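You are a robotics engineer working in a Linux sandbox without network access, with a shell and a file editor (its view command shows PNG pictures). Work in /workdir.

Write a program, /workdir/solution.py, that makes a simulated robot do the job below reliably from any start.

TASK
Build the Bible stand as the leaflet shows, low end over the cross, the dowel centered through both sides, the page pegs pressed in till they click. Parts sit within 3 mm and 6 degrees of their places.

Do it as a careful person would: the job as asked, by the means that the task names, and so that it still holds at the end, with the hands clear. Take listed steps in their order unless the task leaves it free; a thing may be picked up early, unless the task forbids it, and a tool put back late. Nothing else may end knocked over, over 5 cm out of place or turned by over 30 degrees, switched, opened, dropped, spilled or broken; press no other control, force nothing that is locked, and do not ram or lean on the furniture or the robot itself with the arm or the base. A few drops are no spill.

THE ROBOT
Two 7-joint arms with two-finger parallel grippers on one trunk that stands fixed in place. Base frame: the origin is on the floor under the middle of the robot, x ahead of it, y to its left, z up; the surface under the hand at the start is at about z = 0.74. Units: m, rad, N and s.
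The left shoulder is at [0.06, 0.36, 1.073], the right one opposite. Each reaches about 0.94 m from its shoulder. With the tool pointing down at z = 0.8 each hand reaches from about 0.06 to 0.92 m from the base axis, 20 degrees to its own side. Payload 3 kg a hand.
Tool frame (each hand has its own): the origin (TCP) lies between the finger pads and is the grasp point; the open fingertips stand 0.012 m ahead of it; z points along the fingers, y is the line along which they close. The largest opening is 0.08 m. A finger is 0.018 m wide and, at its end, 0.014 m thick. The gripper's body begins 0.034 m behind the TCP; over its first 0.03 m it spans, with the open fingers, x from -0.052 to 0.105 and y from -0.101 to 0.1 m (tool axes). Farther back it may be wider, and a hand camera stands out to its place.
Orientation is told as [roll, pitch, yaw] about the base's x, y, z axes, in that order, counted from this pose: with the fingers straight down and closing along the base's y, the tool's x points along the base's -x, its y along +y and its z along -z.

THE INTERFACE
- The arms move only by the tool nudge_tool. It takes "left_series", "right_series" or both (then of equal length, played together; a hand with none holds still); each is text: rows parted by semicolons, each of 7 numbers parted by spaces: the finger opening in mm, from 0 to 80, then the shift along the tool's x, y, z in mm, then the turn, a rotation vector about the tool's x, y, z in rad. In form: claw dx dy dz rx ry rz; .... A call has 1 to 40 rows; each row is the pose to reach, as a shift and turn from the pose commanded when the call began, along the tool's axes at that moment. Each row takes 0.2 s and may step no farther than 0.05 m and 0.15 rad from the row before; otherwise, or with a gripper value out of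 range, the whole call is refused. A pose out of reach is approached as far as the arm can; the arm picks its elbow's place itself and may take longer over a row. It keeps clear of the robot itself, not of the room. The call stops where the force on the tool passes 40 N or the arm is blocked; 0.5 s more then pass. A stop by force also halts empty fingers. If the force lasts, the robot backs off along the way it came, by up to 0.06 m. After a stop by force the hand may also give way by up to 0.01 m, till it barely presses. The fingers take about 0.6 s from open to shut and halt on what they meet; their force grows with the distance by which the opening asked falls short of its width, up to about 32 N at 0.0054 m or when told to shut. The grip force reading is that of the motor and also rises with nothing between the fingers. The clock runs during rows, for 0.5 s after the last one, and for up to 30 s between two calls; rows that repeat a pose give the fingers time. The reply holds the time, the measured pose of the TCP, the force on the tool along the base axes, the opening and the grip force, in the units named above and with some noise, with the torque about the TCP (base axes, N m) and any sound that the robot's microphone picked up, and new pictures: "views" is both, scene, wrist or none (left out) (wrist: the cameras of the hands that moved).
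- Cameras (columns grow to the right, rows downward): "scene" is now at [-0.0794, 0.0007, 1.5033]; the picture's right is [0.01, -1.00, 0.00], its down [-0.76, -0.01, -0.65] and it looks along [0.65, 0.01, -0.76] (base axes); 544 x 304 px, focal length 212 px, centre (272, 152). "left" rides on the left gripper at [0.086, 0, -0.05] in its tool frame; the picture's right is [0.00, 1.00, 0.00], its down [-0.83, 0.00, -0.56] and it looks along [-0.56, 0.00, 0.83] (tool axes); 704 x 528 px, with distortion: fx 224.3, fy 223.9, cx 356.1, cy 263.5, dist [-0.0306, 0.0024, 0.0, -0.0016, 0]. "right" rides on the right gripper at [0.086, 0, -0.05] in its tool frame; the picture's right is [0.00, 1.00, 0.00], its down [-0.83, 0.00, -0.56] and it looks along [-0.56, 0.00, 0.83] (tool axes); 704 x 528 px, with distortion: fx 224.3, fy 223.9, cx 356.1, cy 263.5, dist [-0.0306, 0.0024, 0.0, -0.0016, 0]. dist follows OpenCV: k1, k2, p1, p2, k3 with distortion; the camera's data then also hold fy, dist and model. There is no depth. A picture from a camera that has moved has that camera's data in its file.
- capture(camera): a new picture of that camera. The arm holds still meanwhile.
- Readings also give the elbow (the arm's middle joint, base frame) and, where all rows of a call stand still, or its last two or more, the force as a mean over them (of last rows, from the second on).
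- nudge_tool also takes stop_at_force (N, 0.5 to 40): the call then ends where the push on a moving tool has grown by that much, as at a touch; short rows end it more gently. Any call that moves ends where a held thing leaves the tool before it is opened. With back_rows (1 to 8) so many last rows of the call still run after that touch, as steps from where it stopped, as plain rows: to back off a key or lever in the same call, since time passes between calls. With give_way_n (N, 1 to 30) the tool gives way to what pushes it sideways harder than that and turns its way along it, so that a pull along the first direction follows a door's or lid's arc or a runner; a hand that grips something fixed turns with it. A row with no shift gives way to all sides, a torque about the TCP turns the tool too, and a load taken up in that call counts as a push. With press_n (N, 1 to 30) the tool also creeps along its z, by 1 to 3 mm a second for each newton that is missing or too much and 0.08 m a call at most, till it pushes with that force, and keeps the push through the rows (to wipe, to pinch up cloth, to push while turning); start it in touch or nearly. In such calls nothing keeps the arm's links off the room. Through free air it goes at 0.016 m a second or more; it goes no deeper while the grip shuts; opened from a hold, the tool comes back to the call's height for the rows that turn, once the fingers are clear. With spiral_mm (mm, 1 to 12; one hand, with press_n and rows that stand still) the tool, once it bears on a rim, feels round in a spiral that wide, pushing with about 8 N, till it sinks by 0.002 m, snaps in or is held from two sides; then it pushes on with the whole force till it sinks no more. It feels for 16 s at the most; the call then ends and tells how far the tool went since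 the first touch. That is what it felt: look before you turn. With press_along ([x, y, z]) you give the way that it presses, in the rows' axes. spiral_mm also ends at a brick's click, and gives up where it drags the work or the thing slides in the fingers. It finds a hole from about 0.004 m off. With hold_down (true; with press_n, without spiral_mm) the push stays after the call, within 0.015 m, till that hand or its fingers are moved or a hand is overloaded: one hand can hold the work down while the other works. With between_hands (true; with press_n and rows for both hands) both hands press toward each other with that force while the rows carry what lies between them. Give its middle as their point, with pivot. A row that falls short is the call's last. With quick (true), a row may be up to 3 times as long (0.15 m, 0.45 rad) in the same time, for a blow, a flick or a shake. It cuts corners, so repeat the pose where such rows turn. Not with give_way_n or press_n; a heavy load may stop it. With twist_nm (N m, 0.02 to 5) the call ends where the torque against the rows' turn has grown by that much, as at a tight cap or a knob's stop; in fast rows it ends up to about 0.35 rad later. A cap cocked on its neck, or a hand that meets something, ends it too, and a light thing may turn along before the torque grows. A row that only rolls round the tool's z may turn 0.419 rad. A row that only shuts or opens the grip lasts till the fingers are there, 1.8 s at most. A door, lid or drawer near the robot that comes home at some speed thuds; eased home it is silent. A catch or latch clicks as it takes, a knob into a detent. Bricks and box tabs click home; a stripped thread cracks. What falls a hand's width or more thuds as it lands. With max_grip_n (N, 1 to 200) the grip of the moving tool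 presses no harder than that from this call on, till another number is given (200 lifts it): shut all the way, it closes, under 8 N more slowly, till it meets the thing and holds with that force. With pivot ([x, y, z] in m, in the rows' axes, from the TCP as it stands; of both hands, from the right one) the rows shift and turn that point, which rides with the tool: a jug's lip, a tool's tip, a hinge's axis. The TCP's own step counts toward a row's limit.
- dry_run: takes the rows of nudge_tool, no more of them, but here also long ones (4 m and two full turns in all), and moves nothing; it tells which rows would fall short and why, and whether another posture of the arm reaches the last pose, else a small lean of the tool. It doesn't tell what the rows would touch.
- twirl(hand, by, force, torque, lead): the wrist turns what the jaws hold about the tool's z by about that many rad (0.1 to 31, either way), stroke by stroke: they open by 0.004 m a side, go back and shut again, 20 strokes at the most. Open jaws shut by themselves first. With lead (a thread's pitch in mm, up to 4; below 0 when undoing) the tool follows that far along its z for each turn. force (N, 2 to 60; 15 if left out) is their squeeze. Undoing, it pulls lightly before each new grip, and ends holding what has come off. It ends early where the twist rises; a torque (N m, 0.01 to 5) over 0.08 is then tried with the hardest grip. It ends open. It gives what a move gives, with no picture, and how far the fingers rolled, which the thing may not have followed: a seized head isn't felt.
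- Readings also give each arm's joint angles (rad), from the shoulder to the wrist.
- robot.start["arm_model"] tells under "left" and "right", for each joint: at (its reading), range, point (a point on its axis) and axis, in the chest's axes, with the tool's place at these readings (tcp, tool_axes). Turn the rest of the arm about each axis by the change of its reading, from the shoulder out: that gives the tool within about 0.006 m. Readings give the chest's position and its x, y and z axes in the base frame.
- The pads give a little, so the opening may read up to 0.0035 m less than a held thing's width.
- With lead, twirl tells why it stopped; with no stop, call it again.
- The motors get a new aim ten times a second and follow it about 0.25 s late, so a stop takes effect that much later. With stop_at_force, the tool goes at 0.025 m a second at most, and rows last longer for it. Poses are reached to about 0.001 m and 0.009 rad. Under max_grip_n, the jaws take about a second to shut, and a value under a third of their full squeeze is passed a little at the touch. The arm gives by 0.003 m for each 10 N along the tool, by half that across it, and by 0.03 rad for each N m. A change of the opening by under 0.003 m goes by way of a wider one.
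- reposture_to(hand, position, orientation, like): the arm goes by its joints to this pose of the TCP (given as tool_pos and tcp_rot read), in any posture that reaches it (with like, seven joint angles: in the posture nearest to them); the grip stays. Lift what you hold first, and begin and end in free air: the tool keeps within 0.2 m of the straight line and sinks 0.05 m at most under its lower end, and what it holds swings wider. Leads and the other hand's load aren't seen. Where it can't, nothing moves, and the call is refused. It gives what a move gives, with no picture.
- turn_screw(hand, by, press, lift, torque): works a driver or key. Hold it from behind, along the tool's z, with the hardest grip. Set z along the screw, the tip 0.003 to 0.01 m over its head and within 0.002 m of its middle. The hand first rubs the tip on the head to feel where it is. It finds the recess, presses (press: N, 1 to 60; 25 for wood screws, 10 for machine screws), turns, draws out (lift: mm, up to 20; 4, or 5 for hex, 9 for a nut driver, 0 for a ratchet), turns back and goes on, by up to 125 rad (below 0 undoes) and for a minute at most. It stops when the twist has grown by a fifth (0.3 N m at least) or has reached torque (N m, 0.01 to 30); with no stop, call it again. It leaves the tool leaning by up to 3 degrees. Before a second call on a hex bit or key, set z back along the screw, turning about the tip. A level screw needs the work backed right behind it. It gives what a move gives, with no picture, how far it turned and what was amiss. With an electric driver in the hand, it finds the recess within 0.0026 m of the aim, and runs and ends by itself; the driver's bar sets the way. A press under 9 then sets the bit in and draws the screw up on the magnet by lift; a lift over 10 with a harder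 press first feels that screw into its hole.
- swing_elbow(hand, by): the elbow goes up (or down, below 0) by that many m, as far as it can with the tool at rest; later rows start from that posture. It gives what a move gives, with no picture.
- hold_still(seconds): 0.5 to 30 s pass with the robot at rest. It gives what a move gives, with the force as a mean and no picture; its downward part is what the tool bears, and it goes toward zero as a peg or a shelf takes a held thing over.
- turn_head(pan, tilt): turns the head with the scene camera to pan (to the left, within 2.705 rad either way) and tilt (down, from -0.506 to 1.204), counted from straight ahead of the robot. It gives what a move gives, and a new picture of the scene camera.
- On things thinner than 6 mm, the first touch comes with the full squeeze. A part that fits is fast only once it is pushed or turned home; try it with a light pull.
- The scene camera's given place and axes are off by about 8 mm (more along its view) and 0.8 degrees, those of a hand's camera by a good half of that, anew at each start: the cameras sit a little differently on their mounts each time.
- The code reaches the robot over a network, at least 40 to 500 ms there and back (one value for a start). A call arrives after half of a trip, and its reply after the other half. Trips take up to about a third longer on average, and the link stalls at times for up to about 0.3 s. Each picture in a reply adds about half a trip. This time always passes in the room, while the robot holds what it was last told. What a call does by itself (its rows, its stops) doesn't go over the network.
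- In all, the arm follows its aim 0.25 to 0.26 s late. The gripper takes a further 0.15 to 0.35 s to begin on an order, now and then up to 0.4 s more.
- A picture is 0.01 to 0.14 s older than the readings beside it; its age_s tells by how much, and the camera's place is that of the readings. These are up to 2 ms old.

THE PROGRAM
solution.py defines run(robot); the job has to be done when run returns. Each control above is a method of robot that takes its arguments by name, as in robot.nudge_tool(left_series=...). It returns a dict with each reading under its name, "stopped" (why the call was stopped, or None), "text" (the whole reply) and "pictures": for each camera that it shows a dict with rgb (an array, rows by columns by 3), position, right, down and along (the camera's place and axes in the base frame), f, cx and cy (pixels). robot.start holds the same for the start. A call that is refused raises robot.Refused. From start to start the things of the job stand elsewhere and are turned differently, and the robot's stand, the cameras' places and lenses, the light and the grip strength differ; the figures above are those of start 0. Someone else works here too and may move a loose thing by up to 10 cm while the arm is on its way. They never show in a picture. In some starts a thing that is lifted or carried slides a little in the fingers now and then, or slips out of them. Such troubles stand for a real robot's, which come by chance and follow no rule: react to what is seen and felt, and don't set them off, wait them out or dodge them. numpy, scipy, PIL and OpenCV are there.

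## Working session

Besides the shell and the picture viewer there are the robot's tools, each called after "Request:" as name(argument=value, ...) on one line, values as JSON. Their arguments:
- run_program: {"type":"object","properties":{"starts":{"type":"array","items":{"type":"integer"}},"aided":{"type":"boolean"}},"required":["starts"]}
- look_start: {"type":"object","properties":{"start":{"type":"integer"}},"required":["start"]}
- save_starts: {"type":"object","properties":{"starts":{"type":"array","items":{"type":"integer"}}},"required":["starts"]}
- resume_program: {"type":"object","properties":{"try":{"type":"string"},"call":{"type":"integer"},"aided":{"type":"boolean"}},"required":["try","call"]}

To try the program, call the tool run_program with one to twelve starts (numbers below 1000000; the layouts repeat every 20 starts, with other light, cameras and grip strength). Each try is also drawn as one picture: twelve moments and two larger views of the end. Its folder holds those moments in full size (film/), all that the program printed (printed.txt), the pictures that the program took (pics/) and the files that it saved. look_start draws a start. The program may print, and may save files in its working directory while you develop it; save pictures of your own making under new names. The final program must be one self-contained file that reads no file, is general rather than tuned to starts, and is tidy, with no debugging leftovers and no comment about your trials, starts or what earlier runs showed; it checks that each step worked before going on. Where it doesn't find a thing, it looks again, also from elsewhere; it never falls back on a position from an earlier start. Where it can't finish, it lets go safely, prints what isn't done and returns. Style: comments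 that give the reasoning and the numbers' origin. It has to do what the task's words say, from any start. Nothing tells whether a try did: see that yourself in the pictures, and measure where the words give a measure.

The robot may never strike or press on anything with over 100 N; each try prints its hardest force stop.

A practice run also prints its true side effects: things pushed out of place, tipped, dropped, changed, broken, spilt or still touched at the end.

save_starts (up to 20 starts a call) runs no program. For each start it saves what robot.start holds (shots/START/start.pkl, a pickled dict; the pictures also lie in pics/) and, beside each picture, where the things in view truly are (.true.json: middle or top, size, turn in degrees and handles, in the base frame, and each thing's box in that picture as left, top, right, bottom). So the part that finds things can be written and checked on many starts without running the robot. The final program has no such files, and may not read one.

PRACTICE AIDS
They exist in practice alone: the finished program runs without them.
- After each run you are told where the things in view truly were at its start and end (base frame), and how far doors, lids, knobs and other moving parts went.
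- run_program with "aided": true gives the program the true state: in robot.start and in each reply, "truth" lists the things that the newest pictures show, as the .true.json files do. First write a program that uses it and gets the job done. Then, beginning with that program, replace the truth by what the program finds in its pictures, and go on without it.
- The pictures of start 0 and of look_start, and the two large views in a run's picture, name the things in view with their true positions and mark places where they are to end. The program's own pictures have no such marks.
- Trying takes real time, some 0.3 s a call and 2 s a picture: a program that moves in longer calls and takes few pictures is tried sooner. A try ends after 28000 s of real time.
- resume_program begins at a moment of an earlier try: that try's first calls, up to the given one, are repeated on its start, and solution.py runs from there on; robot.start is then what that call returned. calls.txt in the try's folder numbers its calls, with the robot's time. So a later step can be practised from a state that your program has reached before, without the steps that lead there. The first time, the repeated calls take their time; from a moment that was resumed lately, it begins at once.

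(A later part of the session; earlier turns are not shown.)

```bash
cd /workdir; cat src/f_world*
```

```text
# --------------------------------------------------------------------------
# What is known of the table.
# --------------------------------------------------------------------------

PLINTH_TOP = TABLE + 22 * MM
FOUND, SURE = 0.45, 0.55    # edge support: a part in its true place gives 0.5 to 0.9, a wrong place seldom over 0.4
KIT = {PLINTH: 1, SIDE: 2, RAIL: 3, DOWEL: 1, LEDGE: 1, PEG: 2}
FLIPS = {PLINTH: [Z], RAIL: [X], LEDGE: [X], PEG: [X]}


class Seat:
    """Where a part belongs, in mm from the middle of the plinth's top."""

    def __init__(self, name, shape, position, axes=np.eye(4)):
        self.name, self.shape, self.pose = name, shape, shift(*np.array(position) * MM) @ axes


def bar_top(shape, x):
    return slope_top(x) - NOTCH_DEPTH - LAP + shape.height


ACROSS = turn(Z, -90 * DEG)
# The hands hold the dowel along its x axis, which leans 12 degrees to keep them off the leaflet.
DOWEL_SEAT = Seat("dowel", DOWEL, HOLE, turn(Y, 78 * DEG) @ turn(X, -90 * DEG))
# In the leaflet's order. The far side goes in first and the rails from the lowest up, so that nothing is in the next one's way.
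SEATS = ([Seat("left side", SIDE, (0, SLOT_Y, 0)), Seat("right side", SIDE, (0, -SLOT_Y, 0)), DOWEL_SEAT] +
         [Seat(f"{name} rail", RAIL, (x, 0, bar_top(RAIL, x)), ACROSS) for name, x in zip(("low", "middle", "top"), NOTCHES[1:])] +
         [Seat("ledge", LEDGE, (NOTCHES[0], 0, bar_top(LEDGE, NOTCHES[0])), ACROSS)] +
         [Seat(f"{name} peg", PEG, (NOTCHES[0], y, bar_top(LEDGE, NOTCHES[0]))) for name, y in (("right", -PEG_Y), ("left", PEG_Y))])


def spread(x=0.0, y=0.0, z=0.0, rx=0.0, ry=0.0, rz=0.0):
    """Standard deviations, given in mm and degrees."""
    return np.maximum(np.r_[x * MM, y * MM, z * MM, rx * DEG, ry * DEG, rz * DEG], 1e-6)


def level(T):
    """The pose with its tilt taken out."""
    return shift(*T[:3, 3]) @ turn(Z, heading(T[:3, 0]))


def squeeze(room, want):
    """A cost that grows with the square of the missing room, so that scant room gets shared out evenly."""
    return 2 * max(0, want - room) ** 2 / want if room > -0.5 else np.inf


class World:
    def __init__(self):
        self.parts = []
        self.clutter, self.spots = np.zeros((0, 3)), []
        self.tried = []         # the tool's poses for the grasps made or tried so far
        self.drawn = np.zeros(3)    # how far boards have been drawn while they lay on something

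    @property
    def plinth(self):
        return next((part for part in self.parts if part.shape is PLINTH), None)

    def mounted(self, shape=None):
        return [part for part in self.parts if part.seat and shape in (None, part.shape)]

    def loose(self, shape):
        return [part for part in self.parts if part.shape is shape and not part.seat]

    def missing(self, shape):
        return KIT[shape] - sum(part.shape is shape for part in self.parts)

    def candidates(self, shape):
        """The parts to choose from for a seat. One that has fallen onto the stand must go before any other can come."""
        over = [part for part in self.loose(shape) if (np.abs(apply(inv(self.plinth.pose), part.points())[:, :2]) < 0.08).all(1).any()]
        return over or self.loose(shape)

    def stand(self):
        return [self.plinth] + self.mounted()

    def empty_seats(self):
        return [seat for seat in SEATS if all(part.seat is not seat for part in self.parts)]

    def place_of(self, seat):
        """A seat's pose in the room. Once both sides stand, the rest goes by them."""
        frame, sides = self.plinth.pose, self.mounted(SIDE)
        if len(sides) == 2 and seat.shape is not SIDE:
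            right, left = (side.pose[:3, 3] for side in sorted(sides, key=lambda side: side.seat.pose[1, 3]))
            frame = shift(*(left + right) / 2) @ turn(Z, heading(left - right) - 90 * DEG)
        return frame @ seat.pose

    def sits(self, part, seat):
        """The task allows 3 mm and 6 degrees, less the cameras' 0.3 mm. A peg that has not clicked is 4 mm too high."""
        place, middle = self.place_of(seat), shift(*part.shape.middle)
        distance, angle = apart(part.twin(place) @ middle, place @ middle)
        return part.shape is seat.shape and distance < 2.7 * MM and angle < 5 * DEG

    def offset(self, part, seat):
        """Where a part is, in mm along the axes of a seat."""
        return apply(inv(self.place_of(seat)), part.pose[:3, 3]) / MM

    def engaged(self, part, seat):
        """Whether a part is so far in its seat that it stays there when let go."""
        if part.shape is not DOWEL:
            return np.linalg.norm(self.offset(part, seat)) < 9.2
        hole = apply(inv(part.pose) @ self.place_of(seat), -SLOT_Y * MM * Z) / MM
        return np.linalg.norm(hole[:2]) < 3 and abs(hole[2]) < 85

    # ---- Following parts that are known

    def blocks(self, without):
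        """Edges within 2 mm of the table are lost in its shadows, so it counts as that much higher."""
        table = block(-2000, 2000, -2000, 2000, 0, TABLE / MM + 2)
        return np.concatenate([part.blocks() for part in self.parts if part is not without] + [[table]])

    def fit(self, group, views, frame, deviations, start=np.eye(4), search=True):
        """Fits parts as one rigid body; `start` and the deviations are along the axes of `frame`. Nothing is moved yet."""
        sights = []
        for part in group:
            others, inside = self.blocks(part), start @ inv(frame) @ part.pose
            sights += [Sight(view, part.shape, lambda x, inside=inside: frame @ twist(x) @ inside, others) for view in views]
        fit = Fit(sights, deviations, search)
        fit.motion = frame @ twist(fit.x) @ start @ inv(frame)
        return fit

    def locate(self, group, views, frame, *ranges, starts=(np.eye(4),), least=FOUND):
        """Moves the parts to the best fit. A later range or start counts only if it fits clearly better, by 6 samples at least."""
        best = None
        for start, deviations in [(starts[0], each) for each in ranges] + [(each, ranges[-1]) for each in starts[1:]]:
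            fit = self.fit(group, views, frame, deviations, start)
            if best is None or fit.support > best.support + max(0.025, 6 / (fit.count + 1)):
                best = fit
        if best.support < least:
            raise Trouble(f"the {group[0].shape.name} is not where it was")
        for part in group:
            part.pose = best.motion @ part.pose

    def camera_error(self, views, parts, far):
        """The change of camera, common to the views, that fits them to the parts; about `far` mm at most."""
        sights = [Sight(view, part.shape, lambda x, T=part.pose: T, self.blocks(part), lambda x, T=view.eye: T @ twist(x))
                  for view in views for part in parts]
        return twist(Fit(sights, far * spread(1, 1, 1, 0.15, 0.15, 0.15), search=False).x)

    def see_resting(self, part, views):
        """A thing at rest keeps its height and tilt, and one picture would tell those badly."""
        frame = shift(*part.middle())
        self.locate([part], views, frame, spread(1.5, 1.5, 0.2, 0.1, 0.1, 0.7), spread(6, 6, 0.2, 0.1, 0.1, 3), least=0.8 * FOUND)

    def see_held(self, arm, views, *more):
        """Between the pads a part can slide and turn in their plane, and hardly otherwise; mostly it slides down.

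        The fingers hide its clearest edges, and their width tells that it is there, so less support will do.
        """
        ranges = [*more] + [spread(far, 0.3, far, 0.3, far, 0.3) for far in (1.5, 5)]
        down = unit(-arm.tool[2, :3] * [1, 0, 1])
        starts = [shift(*far * MM * down) for far in (0, 10, 20)] + [turn(Y, angle * DEG) for angle in (-12, 12)]
        self.locate([arm.part], views, arm.tool, *ranges, starts=starts, least=0.8 * FOUND)
        arm.grip = inv(arm.tool) @ arm.part.pose

    def see_stand(self, views):
        """Finds the stand, then sets each camera right by it, so that what is measured next is measured against it."""
        self.locate(self.stand(), views, self.plinth.pose, spread(1, 1, rz=0.4), spread(6, 6, rz=2.5))
        for view in views:
            view.eye = view.eye @ self.camera_error([view], self.stand(), 0.3)
        # Each side has 0.5 mm of play in its slot.
        for side in self.mounted(SIDE):
            side.pose = self.fit([side], views, side.pose, spread(0.3, 0.2), search=False).motion @ side.pose

    # ---- Finding parts

    def refit(self, part, views, far, along=0):
        """Fits a part in all six ways, by about `far` mm at its ends and `along` mm lengthwise; returns the support."""
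        inside = part.shape.probes[0]
        if part.shape is PLINTH:
            part.pose = level(shift(z=PLINTH_TOP - part.pose[2, 3]) @ part.pose)
            deviations = far * spread(1, 1, rz=0.6)
        else:
            deviations = far * MM / np.r_[1, 1, 1, part.shape.levers]
            deviations[inside.var(0).argmax()] += along * MM
        fit = self.fit([part], views, part.pose @ shift(*inside.mean(0)), deviations, search=far > 1)
        part.pose = fit.motion @ part.pose
        return fit.support

    def examine(self, shape, guess, volume, views, random):
        """The part that lies near a guess, or None."""
        part = Part(shape, guess)
        support = self.refit(part, views, 2.5)
        if support < 0.7 * FOUND:
            return None
        # Colours hardly tell a part from itself moved lengthwise, turned about, upside down or tipped; its edges do.
        middle, length = shift(*shape.middle), np.ptp(shape.points, axis=0).max() / MM
        flips = [middle @ turn(axis, np.pi) @ inv(middle) for axis in FLIPS.get(shape, [])]
        others = [part.pose @ flip for flip in [np.eye(4)] + flips]
        if support < SURE:
            others += [*volume.climb(shape, np.array(others * 12), random, leaning=True)[:3]]
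        for other in [Part(shape, T) for T in others]:
            better = self.refit(other, views, 2, 0.06 * length)
            if better > support:
                support, part = better, other
        inside, outside, _, height = volume.tally(shape, part.pose[None])
        # The top of a rail would pass for the dowel, but for the wood beside it.
        if shape is DOWEL and outside > 0.3 * inside and not (self.plinth and self.engaged(part, DOWEL_SEAT)):
            return None
        # An end may hang over the table's edge.
        return part if support > FOUND and inside > 0.33 and height > -0.1 * length * MM else None

    def discover(self, shape, volume, views, random, leaning):
        """Adds what it finds of the missing parts of this shape, looking in their seats first."""
        wrong = []
        for attempt in range(3):
            if not self.missing(shape):
                return
            if attempt:
                guesses = volume.search(shape, random, wrong, leaning)[:5]
            else:
                guesses = [self.place_of(seat) for seat in SEATS if seat.shape is shape and self.plinth]
            for guess in guesses:
                if self.missing(shape) and volume.tally(shape, guess[None])[0] > 0.3:
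                    part = self.examine(shape, guess, volume, views, random)
                    if part:
                        self.parts.append(part)
                        volume.explain(part)
                    elif attempt:
                        wrong.append(guess)

    def review(self, views):
        """Forgets all but those parts of the stand that are still to be seen in their places."""
        if not self.plinth:
            self.parts = []
            return
        self.parts = self.stand()
        motion = self.fit(self.parts, views, self.plinth.pose, spread(6, 6, rz=3)).motion
        for part in self.parts:
            part.pose = motion @ part.pose
        self.parts = [part for part in self.parts if self.refit(part, views, 1.5, 2) > FOUND]

    def find_all(self, views):
        """Searches the table for the parts that are missing."""
        random = np.random.default_rng(len(views))
        for attempt in range(2):
            volume = Volume(views, self.blocks(None)[:-1])
            if not attempt:
                self.clutter, self.spots = volume.clutter(), volume.spots()
            for part in self.parts:
                volume.explain(part)
            for leaning, shape in product((False, True)[:attempt + 1], KIT):
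                self.discover(shape, volume, views, random, leaning)
            if not any(map(self.missing, KIT)):
                return

    def assign_seats(self):
        for part in self.parts:
            part.seat = None
        for seat, part in product(SEATS if self.plinth else [], self.parts):
            if self.sits(part, seat):
                part.seat = seat

    # ---- Room

    def crowding(self, body, want, without=()):
        """The cost of a body's having less than `want` mm of room."""
        if body.points()[:, 2].min() < TABLE - 0.5 * MM:
            return np.inf
        cost = sum(squeeze(body.gap(part, want * MM) / MM, want) for part in self.parts if part not in without)
        # The clutter is known to a few cells only, and rather too large.
        room = clearance(apply(inv(body.pose), self.clutter[np.linalg.norm(self.clutter - body.middle(), axis=1) < 0.2]), body.shape.blocks)
        return cost + max(0, want - 4 - room / MM)
```

```bash
cd /workdir; cat src/g_plan*
```

```text
# --------------------------------------------------------------------------
# Choosing how to hold a part. Costs are counted like mm of missing room.
# --------------------------------------------------------------------------

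BACK = 0.03             # the fingers come in along the tool's z from this far
HALF_WAY = -46.0        # with the dowel's middle here, the hand at its tail is 3 mm from the side


class Grasp:
    """`held` is the tool's pose in the part's frame; `width` and `gap` are the mm between the pads and how much wider they open.

    `lean` tips the hand against the part; the closing fingers then tip the part too.
    """

    def __init__(self, cost, held, width, gap, lean=np.eye(4)):
        self.cost, self.held, self.tool = cost, held, lean @ held
        self.width, self.opening = width, width + gap


def both_ways(*angles):
    return [0] + [sign * angle for angle in angles for sign in (-1, 1)]


def tipped(point, axis, degrees):
    return shift(*point) @ turn(axis, degrees * DEG) @ shift(*-point)


def by_edge(x, z, pitch, flip=0):
    """Across the thickness of a board."""
    return hand_pose((x * MM, 0, z * MM), pitch=pitch * DEG) @ turn(Z, flip * np.pi)


def by_tips(depth, yaw, pitch):
    """From above, with the fingertips' lower corners at the origin and `depth` mm under it. Angles are in degrees."""
    lowest = depth * MM - 4 * MM * abs(np.sin(pitch * DEG))
    return hand_pose(-lowest * Z, yaw * DEG, pitch * DEG) @ shift((FINGER - 4 * MM) * np.sign(pitch), 0, -FINGERTIP)


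def by_width(x, z, width, thickness, rolls):
    """Across a board that lies flat or nearly so: to 1 mm short of its underside, but each pad covers 5 mm at least."""
    for face, yaw, pitch, roll in product((-90, 90), (0, 180), both_ways(15, 30), rolls):
        sin, cos = abs(np.sin(roll * DEG)), np.cos(roll * DEG)
        depth = max(thickness / 2 - 1, (width * sin - thickness * cos) / 2 + 5)
        held = shift(x * MM, 0, z * MM) @ turn(X, (face + roll) * DEG) @ by_tips(depth, yaw, pitch)
        for gap in (16, 8):
            yield abs(pitch) / 4 + abs(roll) / 2, held, width * cos + thickness * sin, gap


def side_grasps():
    # On a tooth of the sloped edge: best square to the slope and over the centre of weight, at x = 8.
    for x, depth, pitch, gap in product((8, 39, -38), (19, 9), (-31, -15, 0, -45), (9, 6)):
        yield Grasp(abs(x - 8) / 12 + (19 - depth) / 4 + abs(pitch + 31) / 8, by_edge(x, slope_top(x) - depth, pitch), 9, gap)
    # A side that leans on something may have any edge on top, and the closing fingers may have to tip it.
    edges = ([(x, slope_top(x), -31) for x in (-70, -38, 1, 39, 69)] + [(75, z, 90) for z in (12, 45, 80, 112)] +
             [(-75, 18, -90), (-62, 0, 180), (-30, -TAB, 180), (30, -TAB, 180), (62, 0, 180)])
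    for (x, z, pitch), extra, flip, depth, lean in product(edges, both_ways(20, 40), (0, 1), (6, -3), both_ways(12, 24)):
        held = by_edge(x, z, pitch + extra, flip) @ shift(z=depth * MM)
        yield Grasp(9 + abs(extra) / 10 + (6 - depth) / 3 + abs(lean) / 2, held, 9, 9 + abs(lean) / 2, tipped(held[:3, 3], held[:3, 0], lean))
    # Only the low end fits between the fingers: one pad on the shoulder, one on the tip of the first tooth.
    for cost, *rest in by_width(-65, 21, 42, 9, both_ways(15)):
        yield Grasp(8 + cost, *rest)


def bar_grasps(bar):
    # 8 mm off the middle the hand's rear box and its camera both pass the sides.
    for x, depth, pitch, roll, gap in product((-8, -30, 30, -85, 85), (4, 1, -2), both_ways(15, 30), both_ways(5, 10, 15), (22, 16, 10, 6)):
        cost = abs(x + 8) / 15 + (4 - depth) / 2 + abs(pitch) / 6 + abs(roll) / 3 + abs(gap - 10) / 8
        yield Grasp(cost, by_edge(x, -depth, pitch), bar.thickness, gap, tipped(-bar.height * MM * Z, X, roll))
    # Upside down or flat, it is held off its middle, which is left for the other hand, and clear of the notches.
    for x in (-45, 45, -85, 85, -20, 20):
        for pitch in both_ways(25):
            yield Grasp(12 + abs(pitch) / 6, by_edge(x, 4 - bar.height, 180 + pitch), bar.thickness, 10)
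        for cost, *rest in by_width(x, -bar.height / 2, bar.height, bar.thickness, both_ways(15, 30, 45)) if x < 0 else []:
            yield Grasp(4 + abs(x) / 30 + cost, *rest)


def dowel_grasps():
    # The fingertips stay 0.7 mm short of its underside, which keeps them off its rest and off the table.
    # Leaning back by 6 degrees, the hand's camera sees the far tip past the hand's body.
    for reach, tilt, gap in product((80, 45, 0, -45, -80), (-6, -16, -26, 4, 14, 24), (12, 7)):
        tips = shift(4.3 * MM - FINGER * abs(np.sin(tilt * DEG))) @ hand_pose(-reach * MM * Z, pitch=(tilt - 90) * DEG)
        yield Grasp((80 - reach) / 20 + abs(tilt + 6) / 2, tips @ shift(z=-FINGERTIP), 10, gap)


def peg_grasps():
    for tilt, height, gap in product(both_ways(15, 30), (16, 20), (16, 8)):
        yield Grasp(abs(tilt) / 4 + (height - 16) / 2, hand_pose(height * MM * Z, pitch=tilt * DEG) @ shift(z=-GROOVE), 11.5, gap)
    # A lying peg is held in the pads' corners: the hand then leans as far one way at the table as the other way at the ledge.
    for (tilt, height), gap in product(((-45, 14), (-36, 13), (-54, 16), (-90, 21)), (16, 8)):
        held = hand_pose((5 * MM, 0, height * MM), pitch=tilt * DEG) @ shift(FINGER, 0, -FINGERTIP)
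        yield Grasp(12 + abs(tilt + 45) / 6, held, 11.5, gap)
    # Where that has no room, any hold will do to lay it elsewhere: across, aslant (it then comes straight) or by its ends.
    for yaw, slant, pitch in product((0, 90, 180, 270), both_ways(22), both_ways(15, 30)):
        height, width = (7.5, 35) if yaw % 180 else (12, 11.5)
        held = shift(z=height * MM) @ turn(Y, -90 * DEG) @ by_tips(5, yaw, pitch)
        yield Grasp(12 + abs(slant) / 4 + width / 6, held, width, 12 + abs(slant) / 3, tipped(height * MM * Z, X, slant))


GRASPS = {SIDE: [*side_grasps()], RAIL: [*bar_grasps(RAIL)], LEDGE: [*bar_grasps(LEDGE)], DOWEL: [*dowel_grasps()], PEG: [*peg_grasps()]}
# The plain ones serve to take a part from the other hand. A peg is too small for two hands.
IN_THE_AIR = {shape: [grasp for grasp in grasps if grasp.cost < 8 and np.allclose(grasp.tool, grasp.held) and
                      grasp.opening > grasp.width + 8 and shape is not PEG] for shape, grasps in GRASPS.items()}


def cheapest(options, costs):
    """The least total of what costs(*option) yields, and that option. The sums grow only while they may still win."""
    options = list(options)
    heap = [(0.0, i, costs(*option)) for i, option in enumerate(options)]
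    while heap:
        total, i, rest = heapq.heappop(heap)
        more = next(rest, None)
        if more is None:
            return total, options[i]
        if more < np.inf:
            heapq.heappush(heap, (total + more, i, rest))
    return np.inf, None


def way_in(tool):
    """Over a grasp, before it, and at it."""
    return [shift(z=0.06) @ tool @ shift(z=-BACK), tool @ shift(z=-BACK), tool]


MEETINGS = [frame_of((0, 0, 0), apply(turn(Z, yaw * DEG), Y), apply(turn(Y, pitch * DEG), -Z))
            for yaw, pitch in product(both_ways(25, 50), both_ways(25))]


class Plan:
    """Ways to bring a part to one seat. With `ask`, the robot is asked whether its arms reach the poses."""

    def __init__(self, world, arms, seat):
        self.world, self.arms, self.seat, self.known = world, arms, seat, {}

    def landing(self, arm, part, held, width, ask=False):
        """The cost of setting a part in when it is held like this, and the symmetry to turn it by."""
        world, place, dowel = self.world, self.world.place_of(self.seat), self.seat.shape is DOWEL

        def costs(symmetry):
            if dowel:
                way = [place @ shift(z=y * MM) @ held for y in (HALF_WAY, -90, -130, -170)]
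            else:
                way = [shift(z=height) @ place @ symmetry @ held for height in (0, 0.025)]
            yield arm.strain(way[0]) + (np.inf if dowel and arm.sign > 0 else 0)
            for tool in way + [way[0] @ shift(z=-BACK)]:
                yield world.crowding(hand(tool, width + 10), 3, [part])
            yield 0 if not ask or arm.reaches(*way[::-1]) else np.inf

        return cheapest(zip(part.shape.symmetries[:1 if dowel else None]), costs)

    def remembered(self, method, arm, part, grasp):
        key = method, arm, part, grasp.held.tobytes()
            self.known[key] = method(arm, part, grasp.held, grasp.width)[0]

    def meeting(self, giver, part, held, tool, ask):
        """Where the part is to be for a change of hands: each wrist on its own side, both hands leaning alike."""
        taker, tools = giver.other, np.array([held, tool])
        wrists = apply(held, -0.2 * Z) - apply(tool, -0.2 * Z)
        # Its z runs from the right wrist to the left one and its x down.
        pair = frame_of(tools[:, :3, 3].mean(0), giver.sign * wrists, tools[:, :3, 2].sum(0) + 0.01 * held[:3, 1])
        centre = np.maximum(self.world.plinth.pose[:3, 3] - 0.11 * X, [0.42, -1, 0])

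        def costs(T):
            yield giver.strain(T @ held, 100) + taker.strain(T @ tool, 100) + 20 * (apply(T, pair[:3, 3])[2] - TABLE)
            if ask:
                for body in (Part(part.shape, T), hand(T @ held, 60), hand(T @ tool, 30), hand(T @ tool @ shift(z=-0.09), 30)):
                    yield self.world.crowding(body, 30, [part])
                yield 0 if giver.reaches(T @ held) and taker.reaches(T @ tool @ shift(z=-0.09), T @ tool) else np.inf

        return cheapest(zip(shift(*centre[:2], TABLE + height) @ axes @ inv(pair)
                            for height in (0.17, 0.23, 0.29)[:3 if ask else 1] for axes in MEETINGS), costs)

    def handover(self, giver, part, held, width, ask=False):
        """The cost of having the other hand take the part and set it in; its grasp, and the symmetry that goes with it."""
        def costs(grasp, symmetry):
            yield grasp.cost
            yield self.remembered(self.landing, giver.other, part, grasp)
            for back in (0, 0.02, 0.05):
                tool = symmetry @ grasp.held @ shift(z=-back)
                room = min(hand(held, width + 10).gap(hand(tool, grasp.opening)),
                           hand(held @ shift(z=-back), width + 10).gap(hand(symmetry @ grasp.held, grasp.opening))) / MM
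                yield np.inf if room < 5 or part.gap(hand(part.pose @ tool, grasp.opening)) < 1.5 * MM else max(0, 15 - room) / 3
            yield self.meeting(giver, part, held, symmetry @ grasp.held, ask)[0]

        return cheapest(product(IN_THE_AIR[part.shape], part.shape.symmetries), costs)

    def pick(self, parts, ask=True):
        """The cost of the best way to begin: a part, an arm, a grasp, and which of the part's twin poses that refers to."""
        world = self.world
        away = {part: np.linalg.norm((part.middle() - world.plinth.middle())[:2]) for part in parts}

        def costs(part, arm, grasp, place):
            # The nearer a part lies to the stand, the more it is in the way, and the harder to get at later.
            yield grasp.cost + 400 * (away[part] - min(away.values())) + arm.strain(place @ grasp.tool)
            way = way_in(place @ grasp.tool)
            # A part that is still there was not got by the grasps that were tried on it.
            yield 10 * sum(np.less(apart(way[-1], tool), (15 * MM, 12 * DEG)).all() for tool in world.tried)
            yield 2.5 * squeeze(part.gap(hand(way[-1], grasp.opening)) / MM, 4)
            for tool, weight in zip(way[::-1], (2.5, 0.5, 0.5)):
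                yield weight * world.crowding(hand(tool, grasp.opening), 4, [part])
            landing = self.remembered(self.landing, arm, part, grasp)
            yield min(landing, 25)
            if landing > 25:
                # A change of hands, or failing that, a change of place on the table.
                more = min(self.remembered(self.handover, arm, part, grasp), landing - 25)
                yield more if more < np.inf else 40
            # The robot counts a pose as reached from 5 mm off.
            yield 0 if not ask or arm.reaches(*way, way[-1] @ shift(z=6 * MM)) else np.inf

        return cheapest([(part, arm, grasp, place) for part in parts for place in part.twins()
                         for arm in self.arms for grasp in GRASPS[part.shape]], costs)

    def prospect(self, part, motion):
        """The cost of taking a part if it had been moved like this."""
        place, part.pose = part.pose, motion @ part.pose
        cost = self.pick([part], ask=False)[0]
        part.pose = place
        return cost

    def laying(self, arm):
        """The tool's pose to lay its part down in: for each way of turning it the roomiest spot, then the best to take it from."""
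        world, part = self.world, arm.part
        foot = shift(*part.middle()[:2], part.points()[:, 2].min() + 1 * MM)

        def costs(motion):
            tool = shift(z=5 * MM) @ motion @ arm.tool
            yield arm.strain(tool, 100) + 20 * apart(tool, arm.tool)[0]
            yield world.crowding(Part(part.shape, tool @ arm.grip), 50, [part])
            yield world.crowding(hand(tool, arm.width + 10), 20, [part])
            yield 0 if arm.reaches(tool) else np.inf

        best = [cheapest(zip(shift(*spot) @ turn(Z, yaw * DEG) @ inv(foot) for spot in world.spots), costs) for yaw in range(-180, 180, 40)]
        best = [(cost + min(self.prospect(part, option[0]), 100), option[0] @ arm.tool) for cost, option in best if option]
        return min(best, key=lambda each: each[0], default=(0, arm.tool))[1]

    def drawing(self, part):
        """The cost of drawing a flat board to a roomier spot and taking it there; the arm, its pose on the board, and the way."""
        world, inside = self.world, part.shape.probes[0]
        up = part.pose[:3, 1] * np.sign(part.pose[2, 1])
        if part.shape.turned or up[2] < np.cos(40 * DEG):
            return np.inf, None
        ways = [way for way in (world.spots - part.middle()) * [1, 1, 0] if 0.015 < np.linalg.norm(way) < 0.125]

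        @cache
        def passage(i):
            # Raised by 12 mm, it is clear of what it lies on.
            return sum(5 * world.crowding(Part(part.shape, shift(*share * ways[i] + 12 * MM * Z) @ part.pose), 10, [part]) for share in (0.3, 0.65, 1))

        @cache
        def prospect(i):
            return self.prospect(part, shift(*ways[i]))

        def costs(arm, tool, i):
            # A holder under it may come along, and has to stay within 5 cm of its place.
            yield 100 * np.linalg.norm(ways[i]) + 4000 * part.propped() * max(0, np.linalg.norm(world.drawn + ways[i]) - 0.04)
            # Drawn by a point off its centre of weight, it swings round; pressed at its lower end, it spares what it lies on.
            off = apply(tool, FINGERTIP * Z) - centre
            yield arm.strain(tool) + 200 * np.linalg.norm(off[:2]) + 1500 * max(0, off[2] - lowest)
            yield passage(i)
            yield prospect(i)
            for step in (0.06 * Z, 0 * Z, ways[i] / 2, ways[i]):
                yield world.crowding(hand(shift(*step + 2 * MM * Z) @ tool, 0), 8, [part])
            yield 0 if arm.reaches(tool, shift(*ways[i] - 0.02 * Z) @ tool) else np.inf

        centre = apply(part.pose, inside.mean(0)) + up * part.shape.points[:, 1].max()
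        points = [centre + part.pose[:3, :3] @ (step * inside.std(0)) for step in (0 * X, X, -X, Z, -Z)]
        lowest = np.min(points - centre, 0)[2]
        tools = [shift(*point) @ by_tips(0, yaw, pitch) for point, yaw, pitch in product(points, both_ways(45, 90, 135), both_ways(20))]
        cost, option = cheapest(product(self.arms, tools, range(len(ways))), costs)
        return cost, option and (*option[:2], ways[option[2]])
```

```bash
cd /workdir; cat src/h_task*
```

```text
# --------------------------------------------------------------------------
# The job.
# --------------------------------------------------------------------------

# Where the left camera looks over the table from (x, y, z, yaw, elevation); mirrored for the right.
SURVEY = [(0.38, 0.26, 1.10, 0, 75), (0.48, 0.42, 1.02, -75, 55), (0.57, 0.24, 1.06, -90, 85),
          (0.31, 0.22, 1.00, -25, 52), (0.40, 0.04, 1.01, 0, 68), (0.54, -0.02, 1.03, 55, 62),
          (0.34, 0.12, 1.04, 35, 80)]
# Where the free left camera watches a part go in from, in mm from the plinth; mirrored for the right.
BESIDE, IN_FRONT = (-165, 250, 190), (-250, 60, 175)
# If a part does not enter twice, the cameras are taken to be off, and it is tried 1 mm to each side.
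NUDGES = [shift(x * MM, y * MM) for x, y in ((0, 0), (0, 0), (0, 1), (0, -1), (1, 0), (-1, 0))]
CRAMPED = 60            # a flat board in the open costs about this much to take
THROUGH = -25.0         # with the dowel's middle here, its tip is half way through the second side
SLIDE = 0.02            # a part that slides farther than this in the 18 mm pads is out of them


def gates(shape):
    """The heights over its seat, in mm, at which a part first meets something, and where its lowest end is."""
    if shape is SIDE:
        return [TAB], -TAB
    if shape is PEG:
        return [PIN], -PIN
    # A bar's legs reach the side's upper tooth first, then the roofs of its notches do.
    tooth = NOTCH_DEPTH + 0.6 * (shape.thickness / 2 + 1)
    return [tooth + LAP, tooth], LAP - shape.height


class Job:
    def __init__(self, robot):
        self.robot, self.world = robot, World()
        self.arms = self.left, self.right = Arm(robot, "left"), Arm(robot, "right")
        self.left.other, self.right.other = self.right, self.left
        self.seat = SEATS[0]        # the one being worked on

    # ---- Looking

    def survey(self):
        """Finds all parts and which of them sit in their seats. For a missing one it looks again, from farther out and in."""
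        world, views = self.world, {arm: [] for arm in self.arms}
        for outward in (0, 0.11, -0.07):
            for arm in self.arms:
                arm.opening = 80
                for x, y, z, yaw, elevation in SURVEY:
                    arm.move(eye_pose(np.array([x, (y + outward) * arm.sign, z]), yaw * arm.sign * DEG, elevation * DEG), exact=False)
                    views[arm].append(arm.capture())
                arm.park()
                if not world.parts:
                    arm.remount(calibrate(views[arm]), views[arm])
            both = views[self.left] + views[self.right]
            if not outward:
                world.review(both)
            world.find_all(both)
            if not any(map(world.missing, KIT)):
                break
        if not world.plinth:
            raise Trouble("the plinth is not to be seen")
        # The parts' known sizes then take the cameras' errors from 1 mm down to 0.3 mm.
        for _ in range(2):
            for arm in self.arms:
                arm.remount(arm.mount @ world.camera_error(views[arm], world.parts, 1.0), views[arm])
            for part in world.parts:
                world.refit(part, both, 1)
        world.assign_seats()

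    def lookout(self, watcher, spot):
        """The tool's pose for a look at the stand. Leaning back by over 22 degrees, the wrist would come straight and flip."""
        eye, target = apply(self.world.plinth.pose, np.array([spot, (0, 0, 55)]) * [MM, watcher.sign * MM, MM])
        # Nearer to its shoulder, the elbow would reach its stop; lower, its own hand would hide the other.
        eye = np.maximum(eye, [min(0.36, 0.2 + 0.7 * abs(eye[1])), -1, watcher.other.tool[2, 3] + 0.05])
        return eye_pose(eye, heading(target - eye), LENS_ELEVATION - 22 * DEG)

    def watch(self, arm):
        """Finds the stand, and what this hand holds, in its own picture and in the other hand's."""
        watcher, views = arm.other, []
        watcher.opening = 80
        # The watcher stays where it leaves this hand 45 mm of room all the way down.
        for outward in range(50 * min(arm.hindered, 3), 200, 20):
            stay = self.lookout(watcher, BESIDE + outward * Y)
            if all(hand(stay, 80).gap(hand(shift(z=z) @ arm.tool, 20)) > 45 * MM for z in (0, -0.06)):
                break
        for goal in [self.lookout(watcher, IN_FRONT)] * (self.seat.shape is DOWEL) + [stay]:
            if apart(watcher.tool, goal)[0] > 45 * MM:
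                watcher.move(goal, exact=False)
                watcher.raise_elbow()
            views.append(watcher.capture())
        views.append(arm.capture())
        self.world.see_stand(views)
        if arm.part:
            self.world.see_held(arm, views)
        return views

    # ---- Taking and carrying

    def take(self, plan, parts):
        """Closes a hand on one of the parts, after a look at it from 9 and from 3 cm."""
        name = plan.seat.shape.name
        if not parts:
            raise Trouble(f"no {name} is to be seen")
        for arm in self.arms:
            arm.park()
        for _ in range(3):
            cost, option = plan.pick(parts)
            for part in parts if cost > CRAMPED else []:
                self.draw_out(plan, part, cost)
            if option is None:
                raise Trouble(f"there is no room to take a {name}")
            part, arm, grasp, place = option
            part.pose, arm.opening, parts = place, grasp.opening, [part]
            arm.other.park()
            arm.travel(way_in(part.pose @ grasp.tool)[0])
            views = [arm.capture()]
            self.world.see_resting(part, views)
            # If it lies elsewhere than was thought, the room for the hand is worked out anew.
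            if np.linalg.norm(part.middle() - apply(place, part.shape.middle)) < 2 * MM:
                break
        else:
            raise Trouble(f"the {name} does not lie still")
        self.world.tried.append(part.pose @ grasp.tool)
        if arm.slide((way_in(part.pose @ grasp.tool)[1] - arm.tool)[:3, 3], 5 * MM, 5):
            raise Trouble(f"the hand met something on its way to the {name}")
        self.world.see_resting(part, views + [arm.capture()])
        self.grab(arm, part, grasp)
        return arm

    def draw_out(self, plan, part, limit):
        """Draws a board into the open under the shut fingers, if that is clearly better than taking it where it lies."""
        cost, option = plan.drawing(part)
        if cost + 10 < limit:
            arm, tool, way = option
            arm.other.park()
            arm.opening = 0
            arm.travel(shift(z=0.05) @ tool)
            self.world.see_resting(part, [arm.capture()])
            if arm.slide(-0.06 * Z, 2 * MM, 2):
                self.world.drawn += way * part.propped()
                rows = [arm.tool] * 6 + path([arm.tool, shift(*way) @ arm.tool], 4 * MM)      # the push takes a second to build up
                arm.play(rows, press_n=4, press_along=(-arm.tool[2, :3]).tolist())
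            raise Trouble(f"a {part.shape.name} had to be drawn into the open")

    def grab(self, arm, part, grasp):
        tool = part.pose @ grasp.tool
        arm.settle(tool @ shift(z=-BACK), way=tool[:3, 2], tolerance=0.6 * MM)
        if not arm.slide(tool[:3, 3] - arm.tool[:3, 3], 4 * MM, 3):
            arm.settle(tool, way=0 * Z, tolerance=0.55 * MM)
        if apart(arm.tool, tool)[0] > 2.5 * MM:
            raise Trouble(f"the fingers do not get to the {part.shape.name}")
        arm.fingers(0)
        # The pads give by up to 3.5 mm, and a part held aslant may come straight at once or only when lifted.
        if not 0.85 * grasp.width - 3 < arm.width < 0.4 * grasp.width + 0.6 * grasp.opening:
            arm.fingers(max(grasp.opening, arm.width + 6))
            raise Trouble(f"the fingers missed the {part.shape.name}")
        arm.hold(part, inv(grasp.held))

    def lift(self, arm):
        """Out of a holder or a seat. The heaviest part weighs 1 N, the plinth 4 N; one stop may be a push that ends."""
        if all(arm.slide(0.03 * Z, 6 * MM, 4) for _ in range(2)):
            name = arm.part.shape.name
            arm.release()
            raise Trouble(f"the {name} is caught")

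    def carry(self, arm, goal):
        """High enough even if the part slides down in the fingers, and no higher, so that it would not fall far."""
        def crowding(tool):
            bodies = [hand(tool, arm.width)] + [Part(arm.part.shape, shift(z=-down) @ tool @ arm.grip) for down in (0, SLIDE)]
            return sum(self.world.crowding(body, 12, [arm.part]) for body in bodies)

        allowed = min(crowding(shift(z=SLIDE) @ goal), 5) + 0.5
        for height in np.arange(TABLE + 0.04, TABLE + 0.35, 0.02):
            if all(crowding(tool) < allowed for tool in path([raised(arm.tool, height), raised(goal, height)], 15 * MM)):
                break
        arm.move(raised(arm.tool, height), raised(goal, height), goal)

    def hand_over(self, giver, plan):
        """The other hand takes the part in the air, by a grasp that suits the seat."""
        taker, part, held = giver.other, giver.part, inv(giver.grip)
        option = plan.handover(giver, part, held, giver.width, ask=True)[1]
        if option is None:
            raise Trouble(f"the {part.shape.name} cannot be set in as it is held")
        grasp, symmetry = option
        place, = plan.meeting(giver, part, held, symmetry @ grasp.held, ask=True)[1]
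        self.carry(giver, place @ held)
        giver.hold(part, giver.grip @ symmetry)
        taker.opening, views = grasp.opening, [giver.capture()]
        for back in (0.09, BACK):
            taker.move(part.pose @ grasp.held @ shift(z=-back))
            views.append(taker.capture())
            self.world.see_held(giver, views, spread(3, 1.5, 3, 12, 3, 2))
        self.grab(taker, part, grasp)
        giver.release()
        giver.back_off(0.07)
        giver.park()
        return taker

    def fetch(self, plan):
        """Gets a part for the seat into a hand, held so that it can go in."""
        arm = self.take(plan, self.world.candidates(plan.seat.shape))
        self.lift(arm)
        for last in (False, True):
            option = plan.landing(arm, arm.part, inv(arm.grip), arm.width, ask=True)[1]
            if option:
                arm.hold(arm.part, arm.grip @ inv(option[0]))
                return arm
            if not last:
                arm = self.hand_over(arm, plan)
        raise Trouble(f"the {arm.name} hand does not get to the seat of the {plan.seat.name}")

    def put_down(self, arm):
        """Lays the held part on a free spot of the table. Its pose in the fingers may be in doubt, so it feels its way down."""
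        self.lift(arm)
        try:
            self.carry(arm, shift(z=0.05) @ Plan(self.world, self.arms, self.seat).laying(arm))
        finally:
            if arm.part:
                arm.slide(Z * (TABLE - 3 * MM - arm.part.points()[:, 2].min()), 2 * MM, 2)
                arm.release()

    def clear_hands(self):
        """Wherever a step broke off: nothing stays in the hands, and they leave the table."""
        for arm in sorted(self.arms, key=lambda arm: -arm.opening):
            if arm.part and self.world.engaged(arm.part, self.seat):
                arm.release()
            elif arm.part:
                self.put_down(arm)
            if arm.opening < 80:
                arm.back_off()
            arm.park()

    # ---- Setting in

    def lower(self, arm, plan):
        """Lowers the held part into its seat, lining it up anew 2 mm before each thing it could meet."""
        world, seat, part = self.world, plan.seat, arm.part
        heights, tip = gates(part.shape)

        def tool(height, nudge=np.eye(4)):
            return world.place_of(seat) @ nudge @ shift(z=height * MM) @ inv(arm.grip)

        self.carry(arm, tool(heights[0] + 10 + SLIDE / MM))
        self.watch(arm)
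        for nudge in NUDGES:
            if plan.landing(arm, part, inv(arm.grip), arm.width)[1] is None:
                raise Trouble(f"the {part.shape.name} has slid too far in the fingers")
            start = min(world.offset(part, seat)[2] + 2.5, heights[0] + 2)
            stops = [start] + [height + 2 for height in heights if height + 6 < start] + [-4]
            for above, below in zip(stops, stops[1:]):
                arm.settle(tool(above, nudge), apply(arm.grip, tip * MM * Z))
                if arm.slide(Z * (below - world.offset(part, seat)[2]) * MM, 1.5 * MM, 3 if part.shape is PEG else 5):
                    break
            self.watch(arm)
            # A peg's pin goes in by 2.5 mm before its catch bears.
            if world.offset(part, seat)[2] < (9.2 if part.shape is PEG else 2):
                return
        raise Trouble(f"the {seat.name} does not go in")

    def press(self, arm, seat):
        """Presses a peg ever harder till it clicks. The arm gives 0.3 mm for each N."""
        arm.clicked = False
        for force in (9, 15, 22, 30):
            arm.slide(-Z * (self.world.offset(arm.part, seat)[2] + 3 + 0.3 * force) * MM, 1 * MM, force)
            if arm.clicked:
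                return
        raise Trouble(f"the {seat.name} does not click")

    def push(self, arm, seat, end):
        """Moves the held dowel along the holes' line till its middle is `end` mm from the stand's."""
        world, dowel, nudges = self.world, arm.part, iter(NUDGES)

        def tool(y, nudge=np.eye(4)):
            return world.place_of(seat) @ nudge @ shift(z=y * MM) @ inv(arm.grip)

        for _ in range(6 + len(NUDGES)):
            self.watch(arm)
            at, way = world.offset(dowel, seat)[2], world.place_of(seat)[:3, 2]
            if abs(at - end) < 2.5:
                return
            # The plinth slides at 2 N, so a missed hole may not be felt: the tip goes in by 7 mm, then comes a look.
            face = next((y for y in (-SLOT_Y - 94.5, SLOT_Y - 94.5) if at < y + 4 < end), None)
            if face is not None:
                arm.settle(tool(face - 2.5, next(nudges, NUDGES[0])), apply(arm.grip, 80 * MM * Z), way, 0.5 * MM)
                at, goal = world.offset(dowel, seat)[2], face + 7.5
            else:
                goal = min(end, at + 60)
            # In a hole, a hand that did not give way would bind it.
            arm.slide(way * (goal - at) * MM, (4 if face is None else 1.5) * MM, 5, give_way_n=1)
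        raise Trouble("the dowel does not go into its hole")

    def see_dowel(self, dowel):
        """Finds the dowel once it is let go; returns how many mm it lies to the left of its place."""
        world = self.world

        def place(y):
            return world.place_of(DOWEL_SEAT) @ shift(z=y * MM)

        at = world.offset(dowel, DOWEL_SEAT)[2]
        if at < THROUGH:
            # In one hole only, it sags by 7 degrees.
            views = self.watch(self.right)
            world.locate([dowel], views, place(-SLOT_Y), spread(0.5, 0.5, 3, 2, 2), starts=[np.eye(4), turn(Y, 7 * DEG)])
            dowel.pose = dowel.twin(place(0))
        else:
            # Only its ends tell how far it is in, so each hand takes a close look at one.
            views = []
            for arm in self.arms:
                arm.other.park()
                arm.travel(hand_pose(apply(world.plinth.pose, np.array([10, 130 * arm.sign, 110]) * MM)), exact=False)
                views.append(arm.capture())
            world.see_stand(views)
            dowel.pose = place(at)
            world.locate([dowel], views, dowel.pose, spread(0.4, 0.4, 4, 0.1, 0.1))
        return world.offset(dowel, DOWEL_SEAT)[2]

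    def thread(self, plan):
        """The dowel is held by its tail for the first hole, then taken anew between the sides, nearer to its tip."""
        world, seat, arm = self.world, plan.seat, self.right
        dowel = next((part for part in world.loose(DOWEL) if world.engaged(part, seat)), None)
        if dowel is None:
            dowel = self.fetch(plan).part
            self.carry(arm, world.place_of(seat) @ shift(z=(-SLOT_Y - 110) * MM) @ inv(arm.grip))
        elif world.offset(dowel, seat)[2] < HALF_WAY - 3:
            self.take(Plan(world, [arm], seat), [dowel])
        if arm.part:
            self.push(arm, seat, HALF_WAY)
        for _ in range(7):
            if arm.part:
                arm.release()
                arm.back_off(BACK)
            at = self.see_dowel(dowel)
            if abs(at) < 1.2:
                return dowel
            # The hand's body and its camera, one on each side of the right side, leave it the stretch from y = -30 to -4.
            step = np.clip(-at, -26, 26)
            grasp = Grasp(0, hand_pose((-17 - step / 2 - at) * MM * Z, pitch=-90 * DEG) @ shift(z=-GROOVE), 10, 12)
            arm.opening, tool = grasp.opening, dowel.pose @ grasp.held
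            if world.crowding(hand(tool, grasp.opening), 1, [dowel, *world.mounted(SIDE)]) > 5:
                raise Trouble("there is no room to move the dowel")
            if apart(arm.tool, tool)[0] > 0.07:
                arm.travel(way_in(tool)[0])
            self.grab(arm, dowel, grasp)
            if at < THROUGH:
                self.push(arm, seat, at + step)
                continue
            # A stop here comes from its binding, which the hand eases by giving way.
            for _ in range(4):
                if not arm.slide(world.place_of(seat)[:3, 2] * (at + step - world.offset(dowel, seat)[2]) * MM, 2 * MM, 5, give_way_n=1):
                    break
        raise Trouble("the dowel does not come to the middle")

    def set_in(self, plan):
        """Any part but the dowel goes in from above."""
        world, seat, arm = self.world, plan.seat, self.fetch(plan)
        part = arm.part
        self.lower(arm, plan)
        if seat.shape is PEG:
            self.press(arm, seat)
        arm.release()
        arm.back_off()
        # Its seat leaves it little play but along its way in.
        part.pose = world.place_of(seat)
        views = self.watch(arm)
        part.pose = world.place_of(seat)
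        world.locate([part], views, part.pose, spread(0.5, 0.5, 2, 0.5, 0.8, 0.4))
        return part

    def mount(self, seat):
        """A part counts as mounted once it is seen in its seat with the hands off."""
        self.seat, plan = seat, Plan(self.world, self.arms, seat)
        part = self.thread(plan) if seat.shape is DOWEL else self.set_in(plan)
        if not self.world.sits(part, seat):
            raise Trouble(f"the {seat.name} does not sit")
        part.pose, part.seat = self.world.place_of(seat), seat

    def build(self):
        """After any trouble, and at the end, the whole table is looked over anew; the work goes on from what is seen."""
        troubles = []
        for _ in range(24):
            try:
                self.clear_hands()
                if troubles.count(self.seat) > 7:
                    break
                self.survey()
                if not self.world.empty_seats():
                    print("The stand is built.")
                    return
                for seat in self.world.empty_seats():
                    self.mount(seat)
            except (Trouble, self.robot.Refused) as trouble:
                print(f"At the {self.seat.name}: {trouble}.")
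                troubles.append(self.seat)
        print("Not done: " + (", ".join(seat.name for seat in self.world.empty_seats()) or "the last check") + ".")


def run(robot):
    Job(robot).build()
```

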